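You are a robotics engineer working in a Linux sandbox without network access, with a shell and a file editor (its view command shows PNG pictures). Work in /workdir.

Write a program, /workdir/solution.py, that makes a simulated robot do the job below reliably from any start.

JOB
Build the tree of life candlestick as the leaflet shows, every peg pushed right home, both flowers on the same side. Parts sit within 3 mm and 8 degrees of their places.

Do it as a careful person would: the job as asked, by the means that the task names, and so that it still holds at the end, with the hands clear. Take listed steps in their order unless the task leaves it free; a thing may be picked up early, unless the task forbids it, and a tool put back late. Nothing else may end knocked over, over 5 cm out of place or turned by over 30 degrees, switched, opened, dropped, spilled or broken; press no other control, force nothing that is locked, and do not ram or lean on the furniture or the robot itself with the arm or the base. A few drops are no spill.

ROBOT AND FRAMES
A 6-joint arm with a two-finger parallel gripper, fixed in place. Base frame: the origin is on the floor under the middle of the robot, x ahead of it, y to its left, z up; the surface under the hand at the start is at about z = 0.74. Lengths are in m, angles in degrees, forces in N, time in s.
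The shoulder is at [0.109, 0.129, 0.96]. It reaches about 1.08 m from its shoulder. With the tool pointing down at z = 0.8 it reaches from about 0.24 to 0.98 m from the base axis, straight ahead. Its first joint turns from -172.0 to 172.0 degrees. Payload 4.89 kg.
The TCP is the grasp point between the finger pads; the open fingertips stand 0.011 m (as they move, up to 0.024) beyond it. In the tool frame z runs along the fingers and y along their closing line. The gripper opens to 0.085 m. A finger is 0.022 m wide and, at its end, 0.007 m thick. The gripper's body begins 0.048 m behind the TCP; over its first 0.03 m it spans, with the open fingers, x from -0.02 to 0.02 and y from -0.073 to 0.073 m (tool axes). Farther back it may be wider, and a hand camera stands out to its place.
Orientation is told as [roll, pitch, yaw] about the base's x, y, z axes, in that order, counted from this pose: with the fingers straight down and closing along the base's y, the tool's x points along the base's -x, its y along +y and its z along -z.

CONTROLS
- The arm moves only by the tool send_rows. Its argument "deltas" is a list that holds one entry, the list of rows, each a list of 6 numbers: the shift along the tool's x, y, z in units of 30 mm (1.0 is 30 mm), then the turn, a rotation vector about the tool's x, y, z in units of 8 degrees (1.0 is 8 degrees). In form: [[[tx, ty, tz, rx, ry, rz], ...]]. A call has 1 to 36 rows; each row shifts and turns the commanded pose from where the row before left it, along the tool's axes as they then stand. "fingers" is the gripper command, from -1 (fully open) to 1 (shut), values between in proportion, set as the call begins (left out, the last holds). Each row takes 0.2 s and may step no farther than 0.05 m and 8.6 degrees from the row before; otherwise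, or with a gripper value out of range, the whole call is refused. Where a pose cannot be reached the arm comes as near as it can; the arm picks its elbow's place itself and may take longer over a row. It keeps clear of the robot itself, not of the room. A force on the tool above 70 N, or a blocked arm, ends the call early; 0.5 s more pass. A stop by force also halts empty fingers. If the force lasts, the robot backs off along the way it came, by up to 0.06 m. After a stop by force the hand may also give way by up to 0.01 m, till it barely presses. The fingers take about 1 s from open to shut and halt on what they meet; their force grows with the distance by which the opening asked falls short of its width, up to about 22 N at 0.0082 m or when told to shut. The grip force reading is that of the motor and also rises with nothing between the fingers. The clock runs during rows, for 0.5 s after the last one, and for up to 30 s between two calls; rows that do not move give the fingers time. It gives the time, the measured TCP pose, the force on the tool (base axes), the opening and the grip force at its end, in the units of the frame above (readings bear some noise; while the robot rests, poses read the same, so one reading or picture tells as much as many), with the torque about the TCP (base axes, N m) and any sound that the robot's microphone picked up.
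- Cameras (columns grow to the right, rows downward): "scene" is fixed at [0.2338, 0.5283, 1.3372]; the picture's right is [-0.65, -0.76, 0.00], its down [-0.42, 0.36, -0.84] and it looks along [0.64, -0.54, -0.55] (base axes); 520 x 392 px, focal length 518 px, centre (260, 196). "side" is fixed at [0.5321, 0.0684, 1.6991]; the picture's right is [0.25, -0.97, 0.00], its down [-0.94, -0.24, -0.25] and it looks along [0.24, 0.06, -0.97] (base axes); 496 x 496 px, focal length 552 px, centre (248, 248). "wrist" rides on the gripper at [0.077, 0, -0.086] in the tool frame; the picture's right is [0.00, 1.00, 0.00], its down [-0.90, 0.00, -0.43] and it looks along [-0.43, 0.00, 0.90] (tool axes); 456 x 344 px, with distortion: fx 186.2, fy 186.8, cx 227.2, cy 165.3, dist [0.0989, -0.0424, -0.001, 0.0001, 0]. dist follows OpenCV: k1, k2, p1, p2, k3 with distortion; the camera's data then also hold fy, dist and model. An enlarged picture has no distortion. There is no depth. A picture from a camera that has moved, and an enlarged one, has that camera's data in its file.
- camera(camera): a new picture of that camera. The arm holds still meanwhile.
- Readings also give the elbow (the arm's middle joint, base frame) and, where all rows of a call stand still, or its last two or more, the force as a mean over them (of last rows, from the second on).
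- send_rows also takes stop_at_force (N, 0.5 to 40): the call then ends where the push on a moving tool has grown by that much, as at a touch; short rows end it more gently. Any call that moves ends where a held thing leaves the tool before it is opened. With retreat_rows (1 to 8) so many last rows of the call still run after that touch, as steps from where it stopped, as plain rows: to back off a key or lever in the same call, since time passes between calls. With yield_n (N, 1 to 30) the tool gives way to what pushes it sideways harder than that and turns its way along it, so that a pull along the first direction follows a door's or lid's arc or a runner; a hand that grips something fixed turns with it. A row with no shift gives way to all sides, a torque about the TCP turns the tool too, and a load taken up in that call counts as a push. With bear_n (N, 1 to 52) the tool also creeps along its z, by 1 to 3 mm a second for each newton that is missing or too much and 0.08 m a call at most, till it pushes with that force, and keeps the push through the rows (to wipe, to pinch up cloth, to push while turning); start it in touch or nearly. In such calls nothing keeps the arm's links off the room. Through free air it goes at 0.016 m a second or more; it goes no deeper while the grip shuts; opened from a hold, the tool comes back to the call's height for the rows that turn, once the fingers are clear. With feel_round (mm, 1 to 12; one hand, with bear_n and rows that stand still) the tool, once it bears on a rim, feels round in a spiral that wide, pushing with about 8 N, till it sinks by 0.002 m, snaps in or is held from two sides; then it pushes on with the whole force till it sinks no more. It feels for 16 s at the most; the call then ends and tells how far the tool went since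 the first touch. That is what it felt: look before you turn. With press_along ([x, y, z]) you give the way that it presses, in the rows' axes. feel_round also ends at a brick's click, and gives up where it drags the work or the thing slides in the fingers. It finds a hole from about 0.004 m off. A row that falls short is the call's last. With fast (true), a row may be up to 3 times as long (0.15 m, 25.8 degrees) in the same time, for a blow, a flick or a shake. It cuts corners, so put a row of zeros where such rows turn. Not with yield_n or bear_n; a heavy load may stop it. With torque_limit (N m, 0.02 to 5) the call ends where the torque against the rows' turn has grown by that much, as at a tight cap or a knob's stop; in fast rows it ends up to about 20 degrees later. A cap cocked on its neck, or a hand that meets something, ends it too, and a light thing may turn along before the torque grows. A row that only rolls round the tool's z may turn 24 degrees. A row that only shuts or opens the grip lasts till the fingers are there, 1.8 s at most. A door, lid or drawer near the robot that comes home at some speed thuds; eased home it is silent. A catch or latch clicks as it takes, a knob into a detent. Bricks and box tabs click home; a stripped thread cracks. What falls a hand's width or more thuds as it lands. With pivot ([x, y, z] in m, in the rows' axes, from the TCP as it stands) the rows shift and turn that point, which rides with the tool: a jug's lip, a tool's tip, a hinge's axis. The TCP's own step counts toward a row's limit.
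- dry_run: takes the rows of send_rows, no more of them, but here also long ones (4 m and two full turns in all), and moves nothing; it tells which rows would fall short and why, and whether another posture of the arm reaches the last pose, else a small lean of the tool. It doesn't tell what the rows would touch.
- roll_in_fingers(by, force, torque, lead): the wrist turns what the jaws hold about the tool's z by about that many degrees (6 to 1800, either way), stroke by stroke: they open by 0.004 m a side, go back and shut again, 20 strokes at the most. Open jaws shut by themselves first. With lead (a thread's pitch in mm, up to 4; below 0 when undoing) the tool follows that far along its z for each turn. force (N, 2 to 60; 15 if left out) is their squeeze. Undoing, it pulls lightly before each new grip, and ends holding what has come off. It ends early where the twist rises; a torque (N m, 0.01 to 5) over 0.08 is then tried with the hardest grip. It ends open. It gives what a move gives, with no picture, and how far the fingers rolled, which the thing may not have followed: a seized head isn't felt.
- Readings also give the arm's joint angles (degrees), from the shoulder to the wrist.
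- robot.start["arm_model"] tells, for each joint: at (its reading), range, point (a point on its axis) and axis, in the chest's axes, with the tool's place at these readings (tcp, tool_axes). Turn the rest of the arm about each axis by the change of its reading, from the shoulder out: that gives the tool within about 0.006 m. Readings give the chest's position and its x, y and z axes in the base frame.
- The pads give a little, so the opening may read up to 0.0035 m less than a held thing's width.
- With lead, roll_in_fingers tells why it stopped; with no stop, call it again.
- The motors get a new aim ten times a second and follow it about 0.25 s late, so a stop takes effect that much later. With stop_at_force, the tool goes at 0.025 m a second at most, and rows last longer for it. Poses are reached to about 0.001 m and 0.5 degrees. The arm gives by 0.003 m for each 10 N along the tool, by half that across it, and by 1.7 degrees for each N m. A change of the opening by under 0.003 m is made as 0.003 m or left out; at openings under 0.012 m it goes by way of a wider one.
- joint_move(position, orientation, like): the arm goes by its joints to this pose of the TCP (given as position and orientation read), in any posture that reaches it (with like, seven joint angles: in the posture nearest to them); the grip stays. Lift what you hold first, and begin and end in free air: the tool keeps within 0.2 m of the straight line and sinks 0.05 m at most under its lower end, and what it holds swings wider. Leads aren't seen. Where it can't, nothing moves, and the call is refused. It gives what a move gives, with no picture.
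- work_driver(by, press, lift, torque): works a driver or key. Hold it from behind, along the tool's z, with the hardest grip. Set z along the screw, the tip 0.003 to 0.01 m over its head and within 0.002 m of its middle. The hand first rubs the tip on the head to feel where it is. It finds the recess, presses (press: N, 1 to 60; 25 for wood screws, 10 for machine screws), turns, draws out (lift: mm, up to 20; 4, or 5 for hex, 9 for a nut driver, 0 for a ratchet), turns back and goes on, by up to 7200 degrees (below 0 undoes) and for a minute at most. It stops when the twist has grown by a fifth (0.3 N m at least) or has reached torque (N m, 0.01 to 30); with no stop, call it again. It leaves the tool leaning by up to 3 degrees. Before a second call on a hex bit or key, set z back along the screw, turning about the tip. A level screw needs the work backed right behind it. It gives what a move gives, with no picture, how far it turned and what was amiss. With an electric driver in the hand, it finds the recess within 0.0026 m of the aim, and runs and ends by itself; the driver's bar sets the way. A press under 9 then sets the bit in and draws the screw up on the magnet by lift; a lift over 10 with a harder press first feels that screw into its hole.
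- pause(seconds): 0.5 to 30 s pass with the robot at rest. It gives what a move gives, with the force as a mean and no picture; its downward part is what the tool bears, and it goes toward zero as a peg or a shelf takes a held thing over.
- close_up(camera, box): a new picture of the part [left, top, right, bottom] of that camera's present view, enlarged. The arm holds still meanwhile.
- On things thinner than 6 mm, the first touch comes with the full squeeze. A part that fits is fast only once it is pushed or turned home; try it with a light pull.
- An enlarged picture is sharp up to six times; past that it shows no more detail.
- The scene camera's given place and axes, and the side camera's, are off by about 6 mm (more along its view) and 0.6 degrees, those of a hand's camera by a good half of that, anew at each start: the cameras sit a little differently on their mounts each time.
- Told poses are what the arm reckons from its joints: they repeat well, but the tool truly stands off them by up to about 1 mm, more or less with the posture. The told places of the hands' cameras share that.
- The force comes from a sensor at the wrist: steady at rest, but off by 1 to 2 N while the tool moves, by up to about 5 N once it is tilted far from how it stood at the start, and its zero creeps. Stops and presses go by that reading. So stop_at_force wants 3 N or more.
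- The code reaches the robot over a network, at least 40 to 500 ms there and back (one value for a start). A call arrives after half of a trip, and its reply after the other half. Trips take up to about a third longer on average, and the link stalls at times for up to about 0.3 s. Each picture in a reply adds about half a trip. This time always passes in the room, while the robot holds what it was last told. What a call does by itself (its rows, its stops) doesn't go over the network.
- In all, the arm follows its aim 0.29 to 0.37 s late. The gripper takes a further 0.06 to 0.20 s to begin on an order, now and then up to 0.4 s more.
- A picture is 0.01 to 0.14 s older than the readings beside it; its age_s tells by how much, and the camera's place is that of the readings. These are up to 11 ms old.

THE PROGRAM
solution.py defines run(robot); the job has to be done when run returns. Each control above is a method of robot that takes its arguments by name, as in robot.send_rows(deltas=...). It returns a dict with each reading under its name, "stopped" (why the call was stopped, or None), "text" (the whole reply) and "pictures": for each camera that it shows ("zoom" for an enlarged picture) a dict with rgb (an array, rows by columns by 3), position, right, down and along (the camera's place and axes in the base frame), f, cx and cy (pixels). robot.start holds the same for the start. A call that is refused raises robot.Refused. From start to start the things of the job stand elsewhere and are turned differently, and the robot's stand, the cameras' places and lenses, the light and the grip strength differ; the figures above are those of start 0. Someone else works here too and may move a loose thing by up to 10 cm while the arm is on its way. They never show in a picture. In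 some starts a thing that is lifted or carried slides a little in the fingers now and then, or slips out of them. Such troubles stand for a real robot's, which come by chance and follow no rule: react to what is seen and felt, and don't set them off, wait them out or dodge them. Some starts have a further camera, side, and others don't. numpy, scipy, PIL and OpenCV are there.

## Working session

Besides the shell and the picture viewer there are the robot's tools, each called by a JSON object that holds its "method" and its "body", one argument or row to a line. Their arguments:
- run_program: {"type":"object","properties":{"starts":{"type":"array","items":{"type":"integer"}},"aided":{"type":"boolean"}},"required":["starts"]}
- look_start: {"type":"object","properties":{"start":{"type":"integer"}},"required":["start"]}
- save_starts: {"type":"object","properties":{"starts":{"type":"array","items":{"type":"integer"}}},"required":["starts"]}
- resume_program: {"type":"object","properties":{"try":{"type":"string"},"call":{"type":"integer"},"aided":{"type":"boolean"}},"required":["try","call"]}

Start 0 reads:
clock: 0.0
position: [0.624, -0.0732, 1.0735]
orientation: [0.0, 0.0, 0.0]
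wrist_force: [0.0, 0.0, 0.0]
ft_torque: [0.0, 0.0, 0.0]
grip_width: 0.0852
finger_force: 0.2
joint angles: [-21.0, 8.9, 0.0, 90.5, 99.4, 90.0, -21.0]
elbow: [0.1239, -0.0171, 1.38]
chest position: [-0.0, -0.0001, 0.96]
chest axes: [[1.0, 0.0, 0.0], [0.0, 1.0, 0.0], [0.0, 0.0, 1.0]]
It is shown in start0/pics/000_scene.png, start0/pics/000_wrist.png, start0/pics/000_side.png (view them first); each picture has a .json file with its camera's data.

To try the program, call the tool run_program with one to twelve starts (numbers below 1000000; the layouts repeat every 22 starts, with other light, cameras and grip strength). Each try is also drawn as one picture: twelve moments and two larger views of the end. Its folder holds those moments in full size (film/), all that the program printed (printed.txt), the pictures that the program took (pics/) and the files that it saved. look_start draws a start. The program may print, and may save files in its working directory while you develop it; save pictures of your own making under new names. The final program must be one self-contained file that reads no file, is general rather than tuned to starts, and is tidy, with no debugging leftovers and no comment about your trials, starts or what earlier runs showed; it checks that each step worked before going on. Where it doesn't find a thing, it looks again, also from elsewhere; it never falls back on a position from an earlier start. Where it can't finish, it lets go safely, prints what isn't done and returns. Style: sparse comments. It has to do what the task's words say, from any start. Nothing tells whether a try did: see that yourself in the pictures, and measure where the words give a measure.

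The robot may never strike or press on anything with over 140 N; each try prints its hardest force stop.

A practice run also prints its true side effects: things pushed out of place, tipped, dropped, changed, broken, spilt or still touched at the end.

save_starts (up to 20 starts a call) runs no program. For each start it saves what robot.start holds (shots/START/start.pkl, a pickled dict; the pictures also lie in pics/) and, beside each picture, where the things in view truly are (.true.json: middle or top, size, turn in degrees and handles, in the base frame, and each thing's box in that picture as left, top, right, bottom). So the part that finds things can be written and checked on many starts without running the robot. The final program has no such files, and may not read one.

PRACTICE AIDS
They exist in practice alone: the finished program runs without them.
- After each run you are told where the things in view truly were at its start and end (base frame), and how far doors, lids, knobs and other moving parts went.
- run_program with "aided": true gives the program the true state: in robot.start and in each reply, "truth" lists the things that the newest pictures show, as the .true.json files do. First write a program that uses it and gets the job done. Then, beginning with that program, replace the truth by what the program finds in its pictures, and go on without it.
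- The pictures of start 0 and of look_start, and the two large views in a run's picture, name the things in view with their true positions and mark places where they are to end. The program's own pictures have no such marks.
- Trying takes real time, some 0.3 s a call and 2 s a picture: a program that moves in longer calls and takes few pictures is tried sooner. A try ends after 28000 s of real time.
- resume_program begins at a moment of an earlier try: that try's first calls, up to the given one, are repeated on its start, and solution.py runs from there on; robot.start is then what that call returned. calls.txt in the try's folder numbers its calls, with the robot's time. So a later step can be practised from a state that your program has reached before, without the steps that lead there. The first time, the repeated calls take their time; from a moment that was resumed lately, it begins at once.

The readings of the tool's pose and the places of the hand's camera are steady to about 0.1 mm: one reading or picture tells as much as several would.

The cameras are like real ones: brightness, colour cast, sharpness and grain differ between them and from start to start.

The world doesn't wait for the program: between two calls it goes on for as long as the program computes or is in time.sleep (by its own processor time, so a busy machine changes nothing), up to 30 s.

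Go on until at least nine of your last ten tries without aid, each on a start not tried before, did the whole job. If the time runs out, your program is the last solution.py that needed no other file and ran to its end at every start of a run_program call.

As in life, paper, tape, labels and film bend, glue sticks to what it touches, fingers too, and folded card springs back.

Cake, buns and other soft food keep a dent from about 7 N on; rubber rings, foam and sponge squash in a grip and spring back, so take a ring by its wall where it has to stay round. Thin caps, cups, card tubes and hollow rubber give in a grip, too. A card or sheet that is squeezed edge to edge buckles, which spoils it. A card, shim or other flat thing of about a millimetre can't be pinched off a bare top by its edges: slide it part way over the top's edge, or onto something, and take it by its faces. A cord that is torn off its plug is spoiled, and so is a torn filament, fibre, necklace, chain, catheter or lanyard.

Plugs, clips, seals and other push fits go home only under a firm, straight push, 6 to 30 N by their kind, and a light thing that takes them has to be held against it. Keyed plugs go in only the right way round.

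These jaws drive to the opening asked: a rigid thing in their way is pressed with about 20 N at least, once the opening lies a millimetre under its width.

```bash
cd /workdir; ls -laR . | head -50; cat start0/pics/*.json; nproc; free -g; python3 -V; python3 -c "import cv2, numpy, scipy; print(cv2.__version__, numpy.__version__, scipy.__version__)"
```

```text
.:
total 16
drwxr-xr-x  4 agent agent 4096 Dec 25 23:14 .
drwxr-xr-x 22 root  root  4096 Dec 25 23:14 ..
drwxr-xr-x  2 agent agent 4096 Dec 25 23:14 pics
drwxr-xr-x  3 agent agent 4096 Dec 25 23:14 start0

./pics:
total 8
drwxr-xr-x 2 agent agent 4096 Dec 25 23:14 .
drwxr-xr-x 4 agent agent 4096 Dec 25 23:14 ..

./start0:
total 12
drwxr-xr-x 3 agent agent 4096 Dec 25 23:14 .
drwxr-xr-x 4 agent agent 4096 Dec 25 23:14 ..
drwxr-xr-x 2 agent agent 4096 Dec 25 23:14 pics

./start0/pics:
total 1036
drwxr-xr-x 2 agent agent   4096 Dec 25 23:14 .
drwxr-xr-x 3 agent agent   4096 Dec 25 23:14 ..
-rw-r--r-- 1 agent agent    198 Jan  1  1970 000_scene.json
-rw-r--r-- 1 agent agent 366160 Jan  1  1970 000_scene.png
-rw-r--r-- 1 agent agent    197 Jan  1  1970 000_side.json
-rw-r--r-- 1 agent agent 420147 Jan  1  1970 000_side.png
-rw-r--r-- 1 agent agent    276 Jan  1  1970 000_wrist.json
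-rw-r--r-- 1 agent agent 246513 Jan  1  1970 000_wrist.png
{"position": [0.2338, 0.5283, 1.3372], "right": [-0.6472, -0.7623, 0.0], "down": [-0.4183, 0.3551, -0.836], "along": [0.6373, -0.5411, -0.5487], "f": 517.6, "cx": 260.0, "cy": 196.0, "age_s": 0.028}{"position": [0.5321, 0.0684, 1.6991], "right": [0.2494, -0.9684, 0.0], "down": [-0.9372, -0.2413, -0.252], "along": [0.2441, 0.0628, -0.9677], "f": 552.2, "cx": 248.0, "cy": 248.0, "age_s": 0.026}{"position": [0.5477, -0.0729, 1.1589], "right": [0.0009, 1.0, -0.0002], "down": [0.9033, -0.0008, 0.4291], "along": [0.4291, -0.0006, -0.9033], "f": 186.2, "cx": 227.2, "cy": 165.3, "fy": 186.8, "dist": [0.0989, -0.0424, -0.001, 0.0001, 0], "model": "radial", "age_s": 0.025}2
               total        used        free      shared  buff/cache   available
Mem:               3           0           3           0           0           3
Swap:              0           0           0
Python 3.13.15
4.12.0 2.3.5 1.16.1
```

View /workdir/start0/pics/000_scene.png

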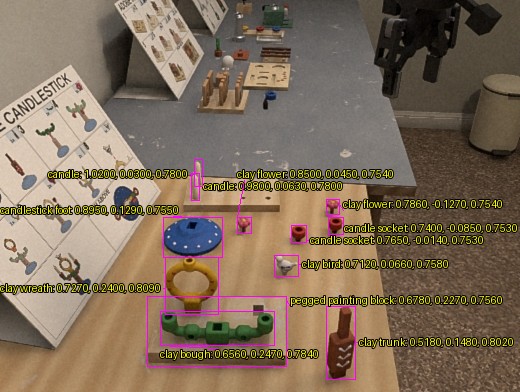

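View /workdir/start0/pics/000_wrist.png

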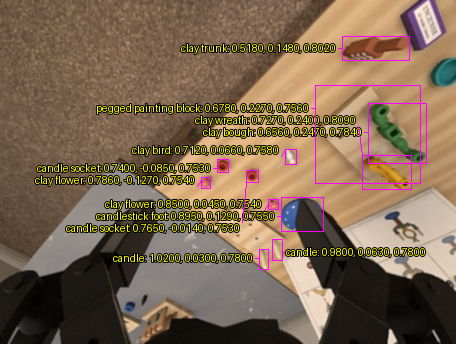

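View /workdir/start0/pics/000_side.png

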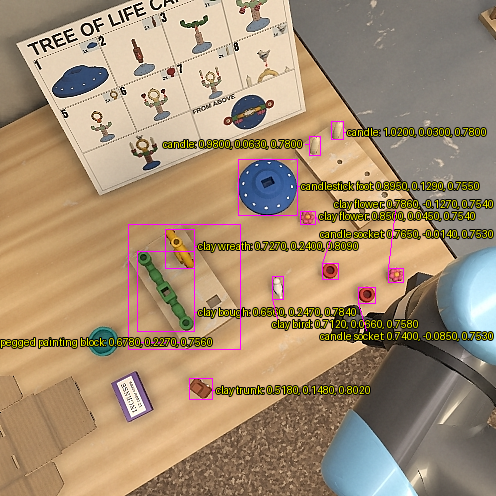

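{"method": "save_starts", "body": {
  "starts": [0,1,2,3,4,5,6,7,8,9,10,11,12,13,14,15,16,17,18,19]
}}

```text
shots/0: start.pkl, pics/000_scene.true.json, pics/000_wrist.true.json, pics/000_side.true.json
shots/1: start.pkl, pics/000_scene.true.json, pics/000_wrist.true.json, pics/000_side.true.json
shots/2: start.pkl, pics/000_scene.true.json, pics/000_wrist.true.json, pics/000_side.true.json
shots/3: start.pkl, pics/000_scene.true.json, pics/000_wrist.true.json, pics/000_side.true.json
shots/4: start.pkl, pics/000_scene.true.json, pics/000_wrist.true.json, pics/000_side.true.json
shots/5: start.pkl, pics/000_scene.true.json, pics/000_wrist.true.json, pics/000_side.true.json
shots/6: start.pkl, pics/000_scene.true.json, pics/000_wrist.true.json, pics/000_side.true.json
shots/7: start.pkl, pics/000_scene.true.json, pics/000_wrist.true.json, pics/000_side.true.json
shots/8: start.pkl, pics/000_scene.true.json, pics/000_wrist.true.json, pics/000_side.true.json
shots/9: start.pkl, pics/000_scene.true.json, pics/000_wrist.true.json, pics/000_side.true.json
shots/10: start.pkl, pics/000_scene.true.json, pics/000_wrist.true.json, pics/000_side.true.json
shots/11: start.pkl, pics/000_scene.true.json, pics/000_wrist.true.json, pics/000_side.true.json
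shots/12: start.pkl, pics/000_scene.true.json, pics/000_wrist.true.json, pics/000_side.true.json
shots/13: start.pkl, pics/000_scene.true.json, pics/000_wrist.true.json, pics/000_side.true.json
shots/14: start.pkl, pics/000_scene.true.json, pics/000_wrist.true.json, pics/000_side.true.json
shots/15: start.pkl, pics/000_scene.true.json, pics/000_wrist.true.json, pics/000_side.true.json
shots/16: start.pkl, pics/000_scene.true.json, pics/000_wrist.true.json, pics/000_side.true.json
shots/17: start.pkl, pics/000_scene.true.json, pics/000_wrist.true.json, pics/000_side.true.json
shots/18: start.pkl, pics/000_scene.true.json, pics/000_wrist.true.json, pics/000_side.true.json
shots/19: start.pkl, pics/000_scene.true.json, pics/000_wrist.true.json, pics/000_side.true.json
```

```bash
cd /workdir; cat > solution.py <<'E'
from PIL import Image
def run(robot):
    print({k:v for k,v in robot.start.items() if k!='pictures'})
    for i,b in enumerate([[10,0,320,200],[20,40,120,120],[95,20,190,100],[160,0,250,80],[215,0,305,70],[50,90,140,160],[115,70,200,140],[170,50,250,120],[225,30,305,100],[80,120,200,195],[180,80,305,160]]):
        r=robot.close_up(camera='side',box=b)
        print(r['text'])
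    for b in [[120,215,250,350],[230,140,330,230],[260,250,410,320],[290,110,400,230],[170,360,230,420]]:
        r=robot.close_up(camera='side',box=b)
    for b in [[140,250,300,380],[150,150,290,270],[270,190,360,290],[300,295,380,390]]:
        r=robot.close_up(camera='scene',box=b)
E
```

```text
(no output)
```

{"method": "run_program", "body": {
  "starts": [0],
  "aided": true
}}

```text
start 0: the program ran to its end; ended at 9 s after 20 calls; force stops 0; side effects: none; picture: runs/002_start0/film.png
truly, at the start (base frame, m): candlestick foot middle [0.895, 0.129, 0.755], turned -50.0 degrees; clay trunk middle [0.518, 0.148, 0.802], turned 68.0 degrees; clay bough middle [0.656, 0.247, 0.784], turned 49.0 degrees; clay wreath middle [0.727, 0.24, 0.809], turned 49.0 degrees; clay bird middle [0.712, 0.066, 0.758], turned -152.0 degrees; candle socket middle [0.74, -0.085, 0.753], turned -97.0 degrees; candle middle [0.98, 0.063, 0.78], turned -40.0 degrees; clay flower middle [0.85, 0.045, 0.754], turned -134.0 degrees; candle socket middle [0.765, -0.014, 0.753], turned 61.0 degrees; candle middle [1.02, 0.03, 0.78], turned -40.0 degrees; clay flower middle [0.786, -0.127, 0.754], turned 58.0 degrees; pegged painting block middle [0.678, 0.227, 0.756], turned -41.0 degrees
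truly, at the end (base frame, m): candlestick foot middle [0.895, 0.129, 0.755], turned -50.0 degrees; clay trunk middle [0.518, 0.148, 0.802], turned 68.0 degrees; clay bough middle [0.656, 0.247, 0.784], turned 49.0 degrees; clay wreath middle [0.727, 0.24, 0.809], turned 49.0 degrees; clay bird middle [0.712, 0.066, 0.758], turned -152.0 degrees; candle socket middle [0.74, -0.085, 0.753], turned -97.0 degrees; candle middle [0.98, 0.063, 0.78], turned -40.0 degrees; clay flower middle [0.85, 0.045, 0.754], turned -134.0 degrees; candle socket middle [0.765, -0.014, 0.753], turned 61.0 degrees; candle middle [1.02, 0.03, 0.78], turned -40.0 degrees; clay flower middle [0.786, -0.127, 0.754], turned 58.0 degrees; pegged painting block middle [0.678, 0.227, 0.756], turned -41.0 degrees
'clay wreath', 'centre': [0.727, 0.24, 0.809], 'size': [0.076, 0.022, 0.095], 'yaw': 49.0, 'tilt': 0, 'foot_top_z': [0.762, 0.857]}, {'name': 'clay bird', 'centre': [0.712, 0.066, 0.758], 'size': [0.039, 0.016, 0.037], 'yaw': -152.0, 'tilt': 0, 'foot_top_z': [0.74, 0.777]}, {'name': 'candle socket', 'centre': [0.74, -0.085, 0.753], 'size': [0.026, 0.026, 0.027], 'yaw': -97.0, 'tilt': 0, 'foot_top_z': [0.74, 0.767]}, {'name': 'candle', 'centre': [0.98, 0.063, 0.78], 'size': [0.013, 0.013, 0.062], 'yaw': -40.0, 'tilt': 0, 'foot_top_z': [0.749, 0.811]}, {'name': 'clay flower', 'centre': [0.85, 0.045, 0.754], 'size': [0.026, 0.026, 0.028], 'yaw': -134.0, 'tilt': 0, 'foot_top_z': [0.74, 0.768]}, {'name': 'candle socket', 'centre': [0.765, -0.014, 0.753], 'size': [0.026, 0.026, 0.027], 'yaw': 61.0, 'tilt': 0, 'foot_top_z': [0.74, 0.767]}, {'name': 'candle', 'centre': [1.02, 0.03, 0.78], 'size': [0.013, 0.013, 0.062], 'yaw': -40.0, 'tilt': 0, 'foot_top_z': [0.749, 0.811]}, {'name': 'clay flower',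 'centre': [0.786, -0.127, 0.754], 'size': [0.026, 0.026, 0.028], 'yaw': 58.0, 'tilt': 0, 'foot_top_z': [0.74, 0.768]}, {'name': 'pegged painting block', 'centre': [0.678, 0.227, 0.756], 'size': [0.11, 0.19, 0.032], 'yaw': -41.0, 'tilt': 0, 'foot_top_z': [0.74, 0.772]}], 'arm_model': {'at': [-21.02, 8.93, 0.0, 90.52, 99.45, 89.99, -21.01], 'range': [[-170.0, 170.0], [-95.0, 112.0], [0.0, 0.0], [2.0, 164.0], [-66.0, 273.0], [-170.0, 170.0], [-175.0, 175.0]], 'point': [[0.06, 0.0, 0.0], [0.1095, 0.1288, 0.0], [0.1095, 0.1288, 0.0], [0.1241, -0.0171, 0.4199], [0.485, -0.1558, 0.3555], [0.5306, -0.0372, 0.3555], [0.6239, -0.0731, 0.2555]], 'axis': [[0.0, 0.0, 1.0], [0.3586, 0.9335, 0.0], [0.0, 0.0, 0.0], [0.3586, 0.9335, 0.0], [-0.3586, -0.9335, 0.0], [-0.9335, 0.3586, 0.0], [0.0001, 0.0002, -1.0]], 'slides': [False, False, False, False, False, False, False], 'tcp': [0.6239, -0.0731, 0.1134], 'tool_axes': [[-1.0, 0.0001, -0.0001], [0.0001, 1.0, 0.0002], [0.0001, 0.0002, -1.0]]}}
1.60 times; it has an f, cx and cy of its own
4.96 times; it has an f, cx and cy of its own
5.22 times; it has an f, cx and cy of its own
5.51 times; it has an f, cx and cy of its own
5.51 times; it has an f, cx and cy of its own
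5.51 times; it has an f, cx and cy of its own
5.84 times; it has an f, cx and cy of its own
6.20 times; it has an f, cx and cy of its own
6.20 times; it has an f, cx and cy of its own
4.13 times; it has an f, cx and cy of its own
3.97 times; it has an f, cx and cy of its own
```

```bash
cd /workdir; ls runs/002_start0 runs/002_start0/pics; cat shots/0/pics/000_side.true.json; echo; head -c 1500 runs/002_start0/printed.txt
```

```text
runs/002_start0:
calls.txt
film
film.png
pics
printed.txt
solution.py

runs/002_start0/pics:
000_scene.json
000_scene.png
000_side.json
000_side.png
000_wrist.json
000_wrist.png
001_zoom.json
001_zoom.png
002_zoom.json
002_zoom.png
003_zoom.json
003_zoom.png
004_zoom.json
004_zoom.png
005_zoom.json
005_zoom.png
006_zoom.json
006_zoom.png
007_zoom.json
007_zoom.png
008_zoom.json
008_zoom.png
009_zoom.json
009_zoom.png
010_zoom.json
010_zoom.png
011_zoom.json
011_zoom.png
012_zoom.json
012_zoom.png
013_zoom.json
013_zoom.png
015_zoom.json
015_zoom.png
016_zoom.json
016_zoom.png
017_zoom.json
017_zoom.png
018_zoom.json
018_zoom.png
019_zoom.json
019_zoom.png
020_zoom.json
020_zoom.png
021_zoom.json
021_zoom.png
{"time_s": 0.0, "things": [{"name": "candlestick foot", "centre": [0.895, 0.129, 0.755], "size": [0.108, 0.108, 0.03], "yaw": -50.0, "tilt": 0, "foot_top_z": [0.74, 0.77], "box": [238, 159, 297, 215]}, {"name": "clay trunk", "centre": [0.518, 0.148, 0.802], "size": [0.03, 0.02, 0.124], "yaw": 68.0, "tilt": 0, "foot_top_z": [0.74, 0.863], "box": [189, 378, 212, 399]}, {"name": "clay bough", "centre": [0.656, 0.247, 0.784], "size": [0.154, 0.022, 0.044], "yaw": 49.0, "tilt": 0, "foot_top_z": [0.762, 0.806], "box": [137, 251, 194, 331]}, {"name": "clay wreath", "centre": [0.727, 0.24, 0.809], "size": [0.076, 0.022, 0.095], "yaw": 49.0, "tilt":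 0, "foot_top_z": [0.762, 0.857], "box": [165, 229, 194, 268]}, {"name": "clay bird", "centre": [0.712, 0.066, 0.758], "size": [0.039, 0.016, 0.037], "yaw": -152.0, "tilt": 0, "foot_top_z": [0.74, 0.777], "box": [272, 276, 283, 299]}, {"name": "candle socket", "centre": [0.74, -0.085, 0.753], "size": [0.026, 0.026, 0.027], "yaw": -97.0, "tilt": 0, "foot_top_z": [0.74, 0.767], "box": [358, 287, 375, 303]}, {"name": "candle", "centre": [0.98, 0.063, 0.78], "size": [0.013, 0.013, 0.062], "yaw": -40.0, "tilt": 0, "foot_top_z": [0.749, 0.811], "box": [309, 136, 320, 155]}, {"name": "clay flower", "centre": [0.85, 0.045, 0.754], "size": [0.026, 0.026, 0.028], "yaw": -134.0, "tilt": 0, "foot_top_z": [0.74, 0.768], "box": [300, 211, 315, 224]}, {"name": "candle socket", "centre": [0.765, -0.014, 0.753], "size": [0.026, 0.026, 0.027], "yaw": 61.0, "tilt": 0, "foot_top_z": [0.74, 0.767], "box": [322, 263, 338, 279]}, {"name": "candle", "centre": [1.02, 0.03, 0.78], "size": [0.013, 0.013, 0.062], "yaw": -40.0, "tilt": 0, "foot_top_z": [0.749, 0.811], "box": [331, 121, 343, 139]}, {"name": "clay flower", "centre": [0.786, -0.127, 0.754], "size": [0.026, 0.026, 0.028], "yaw": 58.0, "tilt": 0, "foot_top_z": [0.74, 0.768], "box": [388, 268, 403, 282]}, {"name": "pegged painting block", "centre": [0.678, 0.227, 0.756], "size": [0.11, 0.19, 0.032], "yaw": -41.0, "tilt": 0, "foot_top_z": [0.74, 0.772], "box": [128, 224, 240, 349]}]}
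{'stopped': None, 'text': 'clock: 0.0\nposition: [0.624, -0.0732, 1.0735]\norientation: [0.0, 0.0, 0.0]\nwrist_force: [0.0, 0.0, 0.0]\nft_torque: [0.0, 0.0, 0.0]\ngrip_width: 0.0852\nfinger_force: 0.2\njoint angles: [-21.0, 8.9, 0.0, 90.5, 99.4, 90.0, -21.0]\nelbow: [0.1239, -0.0171, 1.38]\nchest position: [-0.0, -0.0001, 0.96]\nchest axes: [[1.0, 0.0, 0.0], [0.0, 1.0, 0.0], [0.0, 0.0, 1.0]]', 'clock': 0.0, 'position': [0.624, -0.0732, 1.0735], 'orientation': [0.0, 0.0, 0.0], 'wrist_force': [0.0, 0.0, 0.0], 'ft_torque': [0.0, 0.0, 0.0], 'grip_width': 0.0852, 'finger_force': 0.2, 'joint angles': [-21.0, 8.9, 0.0, 90.5, 99.4, 90.0, -21.0], 'elbow': [0.1239, -0.0171, 1.38], 'chest position': [-0.0, -0.0001, 0.96], 'chest axes': [[1.0, 0.0, 0.0], [0.0, 1.0, 0.0], [0.0, 0.0, 1.0]], 'truth': [{'name': 'candlestick foot', 'centre': [0.895, 0.129, 0.755], 'size': [0.108, 0.108, 0.03], 'yaw': -50.0, 'tilt': 0, 'foot_top_z': [0.74, 0.77]}, {'name': 'clay trunk', 'centre': [0.518, 0.148, 0.802], 'size': [0.03, 0.02, 0.124], 'yaw': 68.0, 'tilt': 0, 'foot_top_z': [0.74, 0.863]}, {'name': 'clay bough', 'centre': [0.656, 0.247, 0.784], 'size': [0.154, 0.022, 0.044], 'yaw': 49.0, 'tilt': 0, 'foot_top_z': [0.762, 0.806]}, {'name': 'clay wreath', 'centre': [0.727, 0.24, 0.809], 'size': [0.076, 0.022, 0.095], 'yaw': 49.0, 'tilt': 0, 'foot_top_z': [0.762, 0.857]}, {'name': 'clay bird', 'centre': [0.712, 0.066, 0.758], 'size': [0.039, 0.016, 0.037], 'yaw': -152.0, 'tilt': 0, 'foot_top_z': [0.74, 
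```

```bash
cd /workdir; mkdir -p tools view; cat > tools/mont.py <<'E'
import sys
from PIL import Image, ImageDraw
def mont(files,out,cols=3,w=500,label=True):
    ims=[Image.open(f).convert('RGB') if isinstance(f,str) else Image.fromarray(f) for f in files]
    ims=[i.resize((w,int(i.height*w/i.width)),Image.LANCZOS) for i in ims]
    h=max(i.height for i in ims); rows=(len(ims)+cols-1)//cols
    M=Image.new('RGB',(cols*w,rows*h))
    for k,i in enumerate(ims):
        if label: ImageDraw.Draw(i).text((3,3),files[k][-28:] if isinstance(files[k],str) else str(k),fill=(255,255,0))
        M.paste(i,((k%cols)*w,(k//cols)*h))
    M.save(out)
if __name__=='__main__':
    mont(sys.argv[4:],sys.argv[1],int(sys.argv[2]),int(sys.argv[3]))
E
P=runs/002_start0/pics; python3 tools/mont.py view/a.png 3 600 $P/00[2-9]_zoom.png $P/010_zoom.png;  python3 tools/mont.py view/b.png 3 600 $P/01[1-9]_zoom.png $P/02?_zoom.png
```

```text
(no output)
```

View /workdir/runs/002_start0/pics/001_zoom.png

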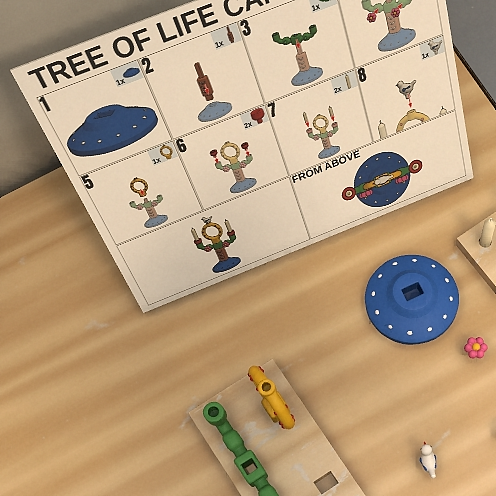

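View /workdir/view/a.png

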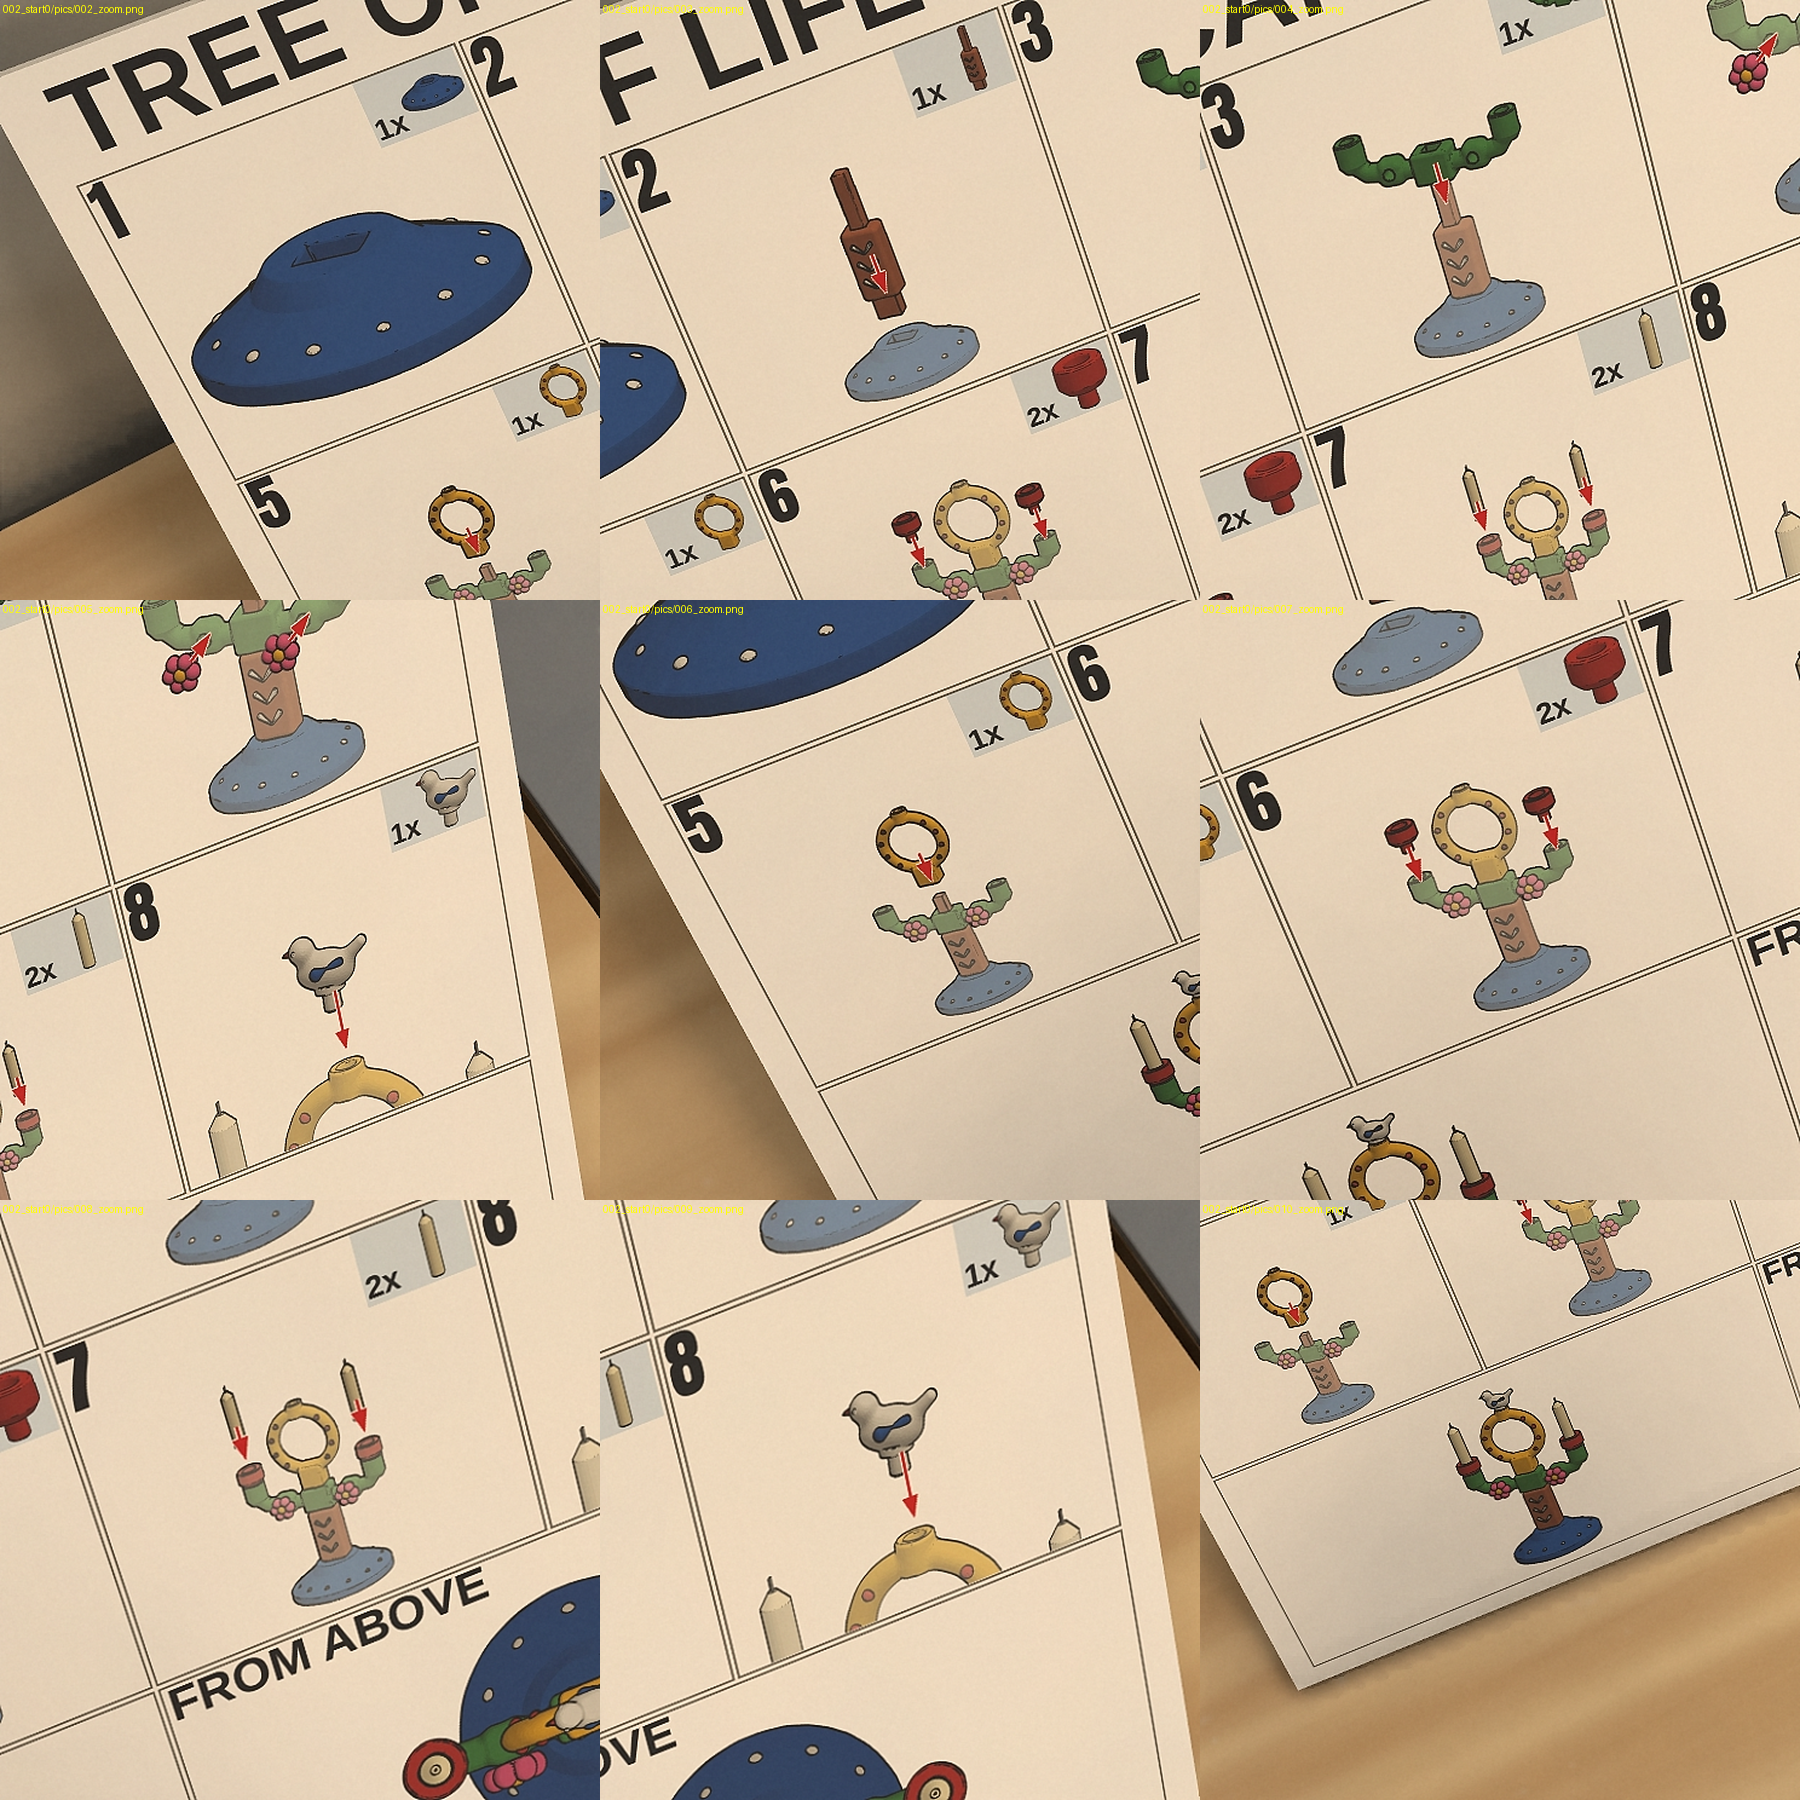

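View /workdir/view/b.png

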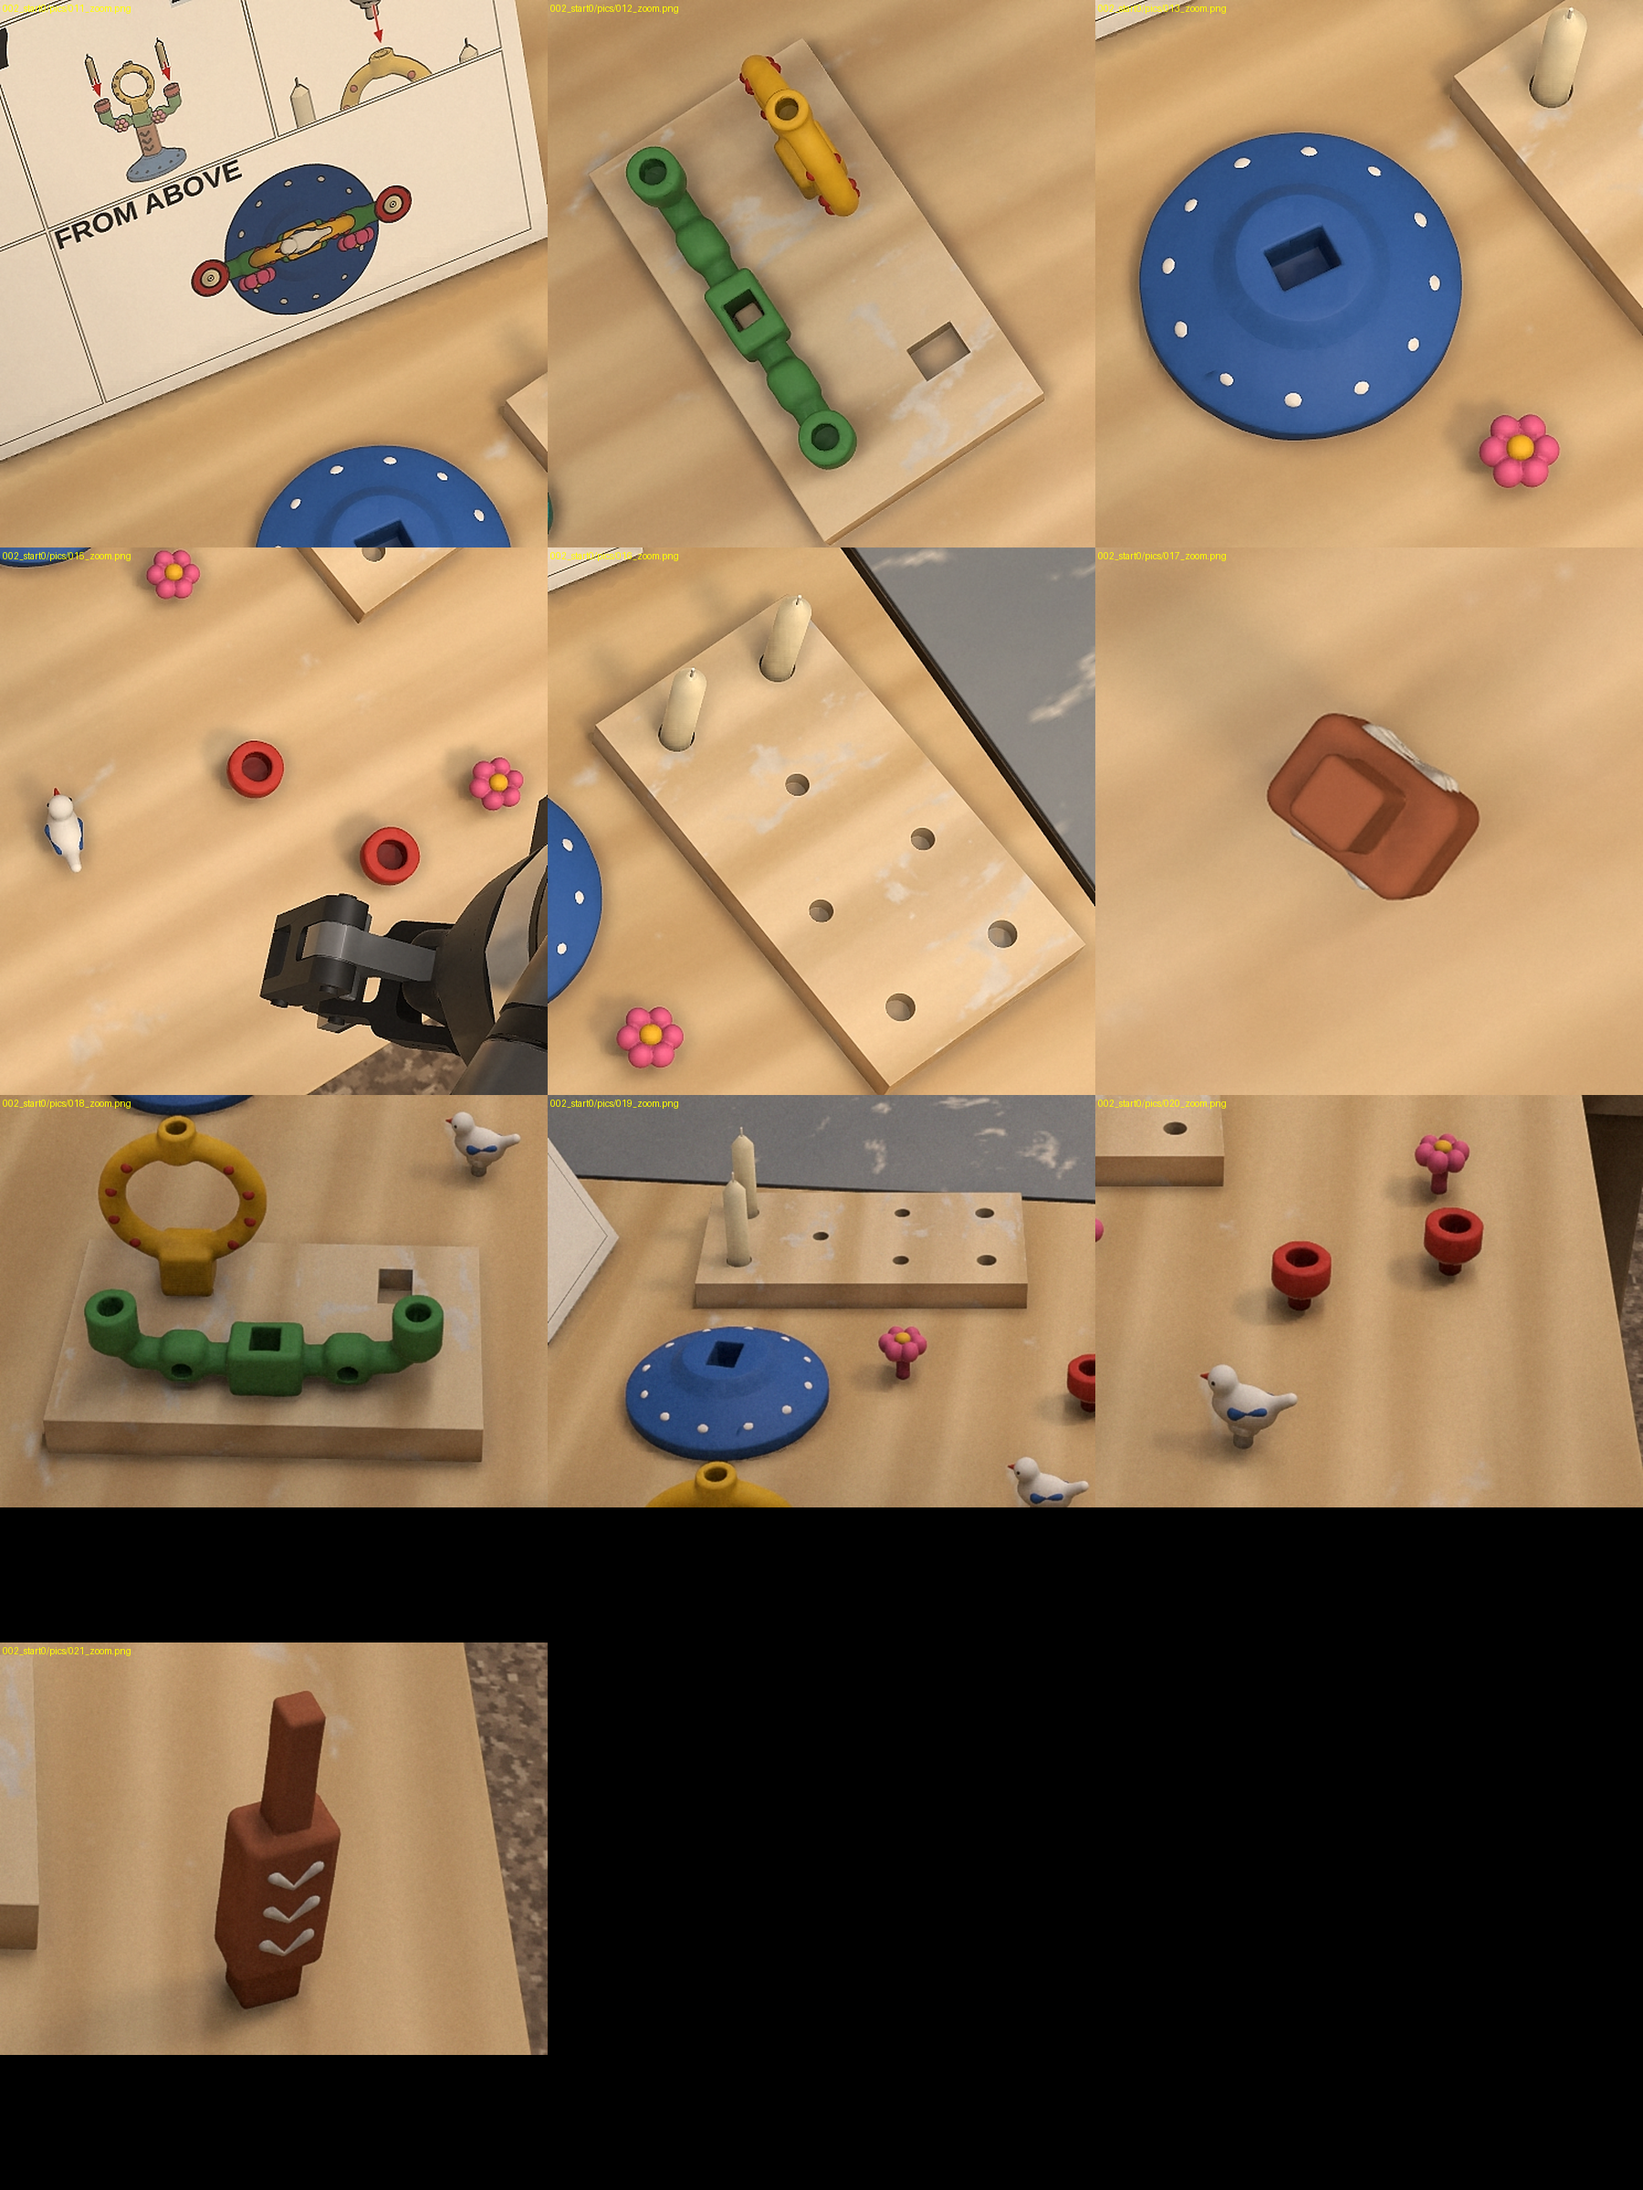

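```bash
cd /workdir; ls shots/1/pics; python3 - <<'E'
import pickle,sys
sys.path.insert(0,'tools')
from mont import mont
for cam in ['side','scene']:
    ims=[]
    for s in range(20):
        d=pickle.load(open(f'shots/{s}/start.pkl','rb'))
        ims.append(d['pictures'][cam]['rgb'])
        if cam=='side': print(s,d['position'],d['orientation'],d['joint angles'],d['chest position'],list(d['pictures']), [ (d['pictures'][c]['rgb'].shape, d['pictures'][c]['position'], round(d['pictures'][c]['f'])) for c in ('scene','side')], d['pictures']['wrist']['rgb'].shape,d['pictures']['wrist']['f'])
    mont(ims,f'view/{cam}.png',5,400)
E
```

```text
000_scene.json
000_scene.png
000_scene.true.json
000_side.json
000_side.png
000_side.true.json
000_wrist.json
000_wrist.png
000_wrist.true.json
0 [0.624, -0.0732, 1.0735] [0.0, 0.0, 0.0] [-21.0, 8.9, 0.0, 90.5, 99.4, 90.0, -21.0] [-0.0, -0.0001, 0.96] ['scene', 'wrist', 'side'] [((392, 520, 3), array([0.2338, 0.5283, 1.3372]), 518), ((496, 496, 3), array([0.5321, 0.0684, 1.6991]), 552)] (344, 456, 3) 186.2
1 [0.4409, 0.2592, 1.0606] [0.1, -0.1, 0.0] [17.3, -5.9, 0.0, 107.7, 101.9, 89.9, 17.3] [0.0001, -0.0, 0.9599] ['scene', 'wrist', 'side'] [((392, 520, 3), array([ 0.7407, -0.8814,  1.7128]), 538), ((496, 496, 3), array([ 0.39  , -0.1627,  1.7415]), 513)] (344, 456, 3) 186.2
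2 [0.4418, 0.2424, 1.0744] [0.0, -0.2, 0.1] [15.2, -7.5, 0.0, 107.0, 99.7, 90.0, 15.1] [0.0001, 0.0, 0.9601] ['scene', 'wrist', 'side'] [((392, 520, 3), array([ 0.8453, -0.6818,  1.451 ]), 453), ((496, 496, 3), array([ 0.4114, -0.2156,  1.7273]), 551)] (344, 456, 3) 186.2
3 [0.5425, 0.2095, 1.0121] [0.0, 0.1, 0.0] [8.7, 5.3, 0.0, 103.9, 109.1, 90.0, 8.7] [0.0, 0.0001, 0.96] ['scene', 'wrist', 'side'] [((392, 520, 3), array([ 0.7285, -0.6744,  1.3989]), 529), ((496, 496, 3), array([ 0.6008, -0.1515,  1.7492]), 504)] (344, 456, 3) 186.2
4 [0.3951, 0.2316, 0.9836] [0.0, 0.0, 0.0] [15.4, -10.4, 0.0, 123.3, 112.9, 90.0, 15.4] [-0.0, 0.0, 0.9601] ['scene', 'wrist', 'side'] [((392, 520, 3), array([ 0.9158, -0.5745,  1.3311]), 451), ((496, 496, 3), array([ 0.5291, -0.0286,  1.7052]), 622)] (344, 456, 3) 186.2
5 [0.4948, 0.3801, 1.0432] [0.1, 0.0, 0.0] [27.7, 10.9, 0.0, 92.7, 103.6, 89.9, 27.7] [0.0001, 0.0, 0.9599] ['scene', 'wrist', 'side'] [((392, 520, 3), array([ 0.882 , -0.5503,  1.8886]), 538), ((496, 496, 3), array([ 0.5628, -0.0259,  1.7461]), 562)] (344, 456, 3) 186.2
6 [0.5012, 0.1665, 1.0836] [0.0, 0.0, 0.0] [4.2, -4.8, 0.0, 103.3, 98.5, 90.0, 4.1] [-0.0001, -0.0001, 0.9601] ['scene', 'wrist', 'side'] [((392, 520, 3), array([ 0.8864, -0.6843,  1.3358]), 463), ((496, 496, 3), array([ 0.6174, -0.0025,  1.7156]), 560)] (344, 456, 3) 186.2
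7 [0.6246, -0.0596, 0.9838] [0.0, 0.0, 0.1] [-19.7, 12.1, 0.0, 100.3, 112.4, 90.0, -19.7] [-0.0, 0.0001, 0.9599] ['scene', 'wrist', 'side'] [((392, 520, 3), array([0.2123, 0.2467, 1.5775]), 536), ((496, 496, 3), array([0.8401, 0.1306, 1.7058]), 560)] (344, 456, 3) 186.2
8 [0.5731, -0.0089, 1.029] [0.0, 0.1, 0.0] [-16.1, 2.8, 0.0, 104.0, 106.7, 90.0, -16.1] [-0.0001, 0.0, 0.96] ['scene', 'wrist', 'side'] [((392, 520, 3), array([ 0.7156, -0.9709,  1.7339]), 538), ((496, 496, 3), array([ 0.6732, -0.1758,  1.7534]), 393)] (344, 456, 3) 186.2
9 [0.3875, -0.2145, 1.0768] [0.0, 0.0, 0.0] [-53.3, -16.5, 0.0, 113.7, 97.1, 90.0, -53.2] [-0.0, -0.0001, 0.96] ['scene', 'wrist', 'side'] [((392, 520, 3), array([0.0767, 0.1585, 1.595 ]), 427), ((496, 496, 3), array([ 0.7343, -0.1523,  1.8044]), 564)] (344, 456, 3) 186.2
10 [0.4255, -0.2258, 1.0361] [0.0, 0.0, 0.0] [-49.9, -9.5, 0.0, 114.5, 105.0, 90.0, -49.9] [-0.0001, -0.0001, 0.96] ['scene', 'wrist', 'side'] [((392, 520, 3), array([ 0.6868, -0.579 ,  1.552 ]), 496), ((496, 496, 3), array([ 0.4528, -0.2813,  2.0437]), 681)] (344, 456, 3) 186.2
11 [0.5685, -0.2551, 1.0705] [-0.1, 0.0, 0.1] [-40.2, 9.0, 0.0, 90.8, 99.9, 90.0, -40.3] [0.0001, 0.0003, 0.9602] ['scene', 'wrist', 'side'] [((392, 520, 3), array([0.2334, 0.277 , 1.5634]), 465), ((496, 496, 3), array([ 0.4528, -0.1307,  2.054 ]), 681)] (344, 456, 3) 186.2
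12 [0.4239, -0.0792, 1.013] [0.0, 0.0, 0.0] [-33.4, -17.6, 0.0, 123.9, 106.3, 90.0, -33.4] [0.0001, -0.0, 0.9599] ['scene', 'wrist', 'side'] [((392, 520, 3), array([ 0.8745, -0.6905,  1.8395]), 538), ((496, 496, 3), array([0.4359, 0.0948, 1.7182]), 441)] (344, 456, 3) 186.2
13 [0.3967, 0.2539, 0.9999] [0.0, 0.0, 0.0] [18.5, -9.0, 0.0, 119.6, 110.6, 90.0, 18.5] [0.0001, 0.0, 0.96] ['scene', 'wrist', 'side'] [((392, 520, 3), array([ 0.8656, -0.6794,  1.3273]), 491), ((496, 496, 3), array([ 0.2948, -0.0323,  1.7173]), 566)] (344, 456, 3) 186.2
14 [0.4663, 0.2857, 0.9883] [0.0, 0.0, 0.0] [19.5, 2.4, 0.0, 110.8, 113.2, 90.0, 19.4] [-0.0002, 0.0, 0.9602] ['scene', 'wrist', 'side'] [((392, 520, 3), array([ 0.8756, -0.3283,  1.5725]), 470), ((496, 496, 3), array([0.4243, 0.0548, 1.6787]), 540)] (344, 456, 3) 186.2
15 [0.5633, -0.0093, 1.0111] [-0.1, 0.0, 0.0] [-16.5, 2.2, 0.0, 107.5, 109.6, 90.1, -16.5] [0.0, -0.0001, 0.9601] ['scene', 'wrist', 'side'] [((392, 520, 3), array([ 1.1463, -0.4913,  1.4196]), 451), ((496, 496, 3), array([ 0.6479, -0.1545,  1.7145]), 492)] (344, 456, 3) 186.2
16 [0.5596, 0.031, 1.0195] [0.1, 0.1, -0.2] [-12.0, 1.4, 0.0, 106.9, 108.2, 89.9, -11.8] [-0.0, -0.0001, 0.9599] ['scene', 'wrist', 'side'] [((392, 520, 3), array([ 0.768 , -0.8009,  1.7116]), 538), ((496, 496, 3), array([ 0.6862, -0.1774,  1.7099]), 571)] (344, 456, 3) 186.2
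17 [0.3638, 0.2365, 1.0805] [0.0, -0.2, 0.0] [17.5, -17.8, 0.0, 114.0, 96.5, 90.0, 17.5] [0.0001, 0.0, 0.96] ['scene', 'wrist', 'side'] [((392, 520, 3), array([ 0.9267, -0.4343,  1.5694]), 417), ((496, 496, 3), array([ 0.4648, -0.046 ,  1.7337]), 631)] (344, 456, 3) 186.2
18 [0.5512, 0.1007, 1.0164] [0.0, 0.0, 0.0] [-3.9, 1.6, 0.0, 107.2, 108.9, 90.0, -3.9] [-0.0, 0.0, 0.9601] ['scene', 'wrist', 'side'] [((392, 520, 3), array([ 0.9094, -0.4318,  1.5781]), 538), ((496, 496, 3), array([0.8516, 0.2731, 1.7433]), 554)] (344, 456, 3) 186.2
19 [0.405, -0.1507, 1.0014] [0.0, 0.0, 0.0] [-44.4, -16.3, 0.0, 124.8, 108.5, 90.1, -44.4] [0.0001, -0.0001, 0.9599] ['scene', 'wrist', 'side'] [((392, 520, 3), array([ 0.9392, -0.5322,  1.5649]), 442), ((496, 496, 3), array([0.6435, 0.0149, 1.7848]), 397)] (344, 456, 3) 186.2
```

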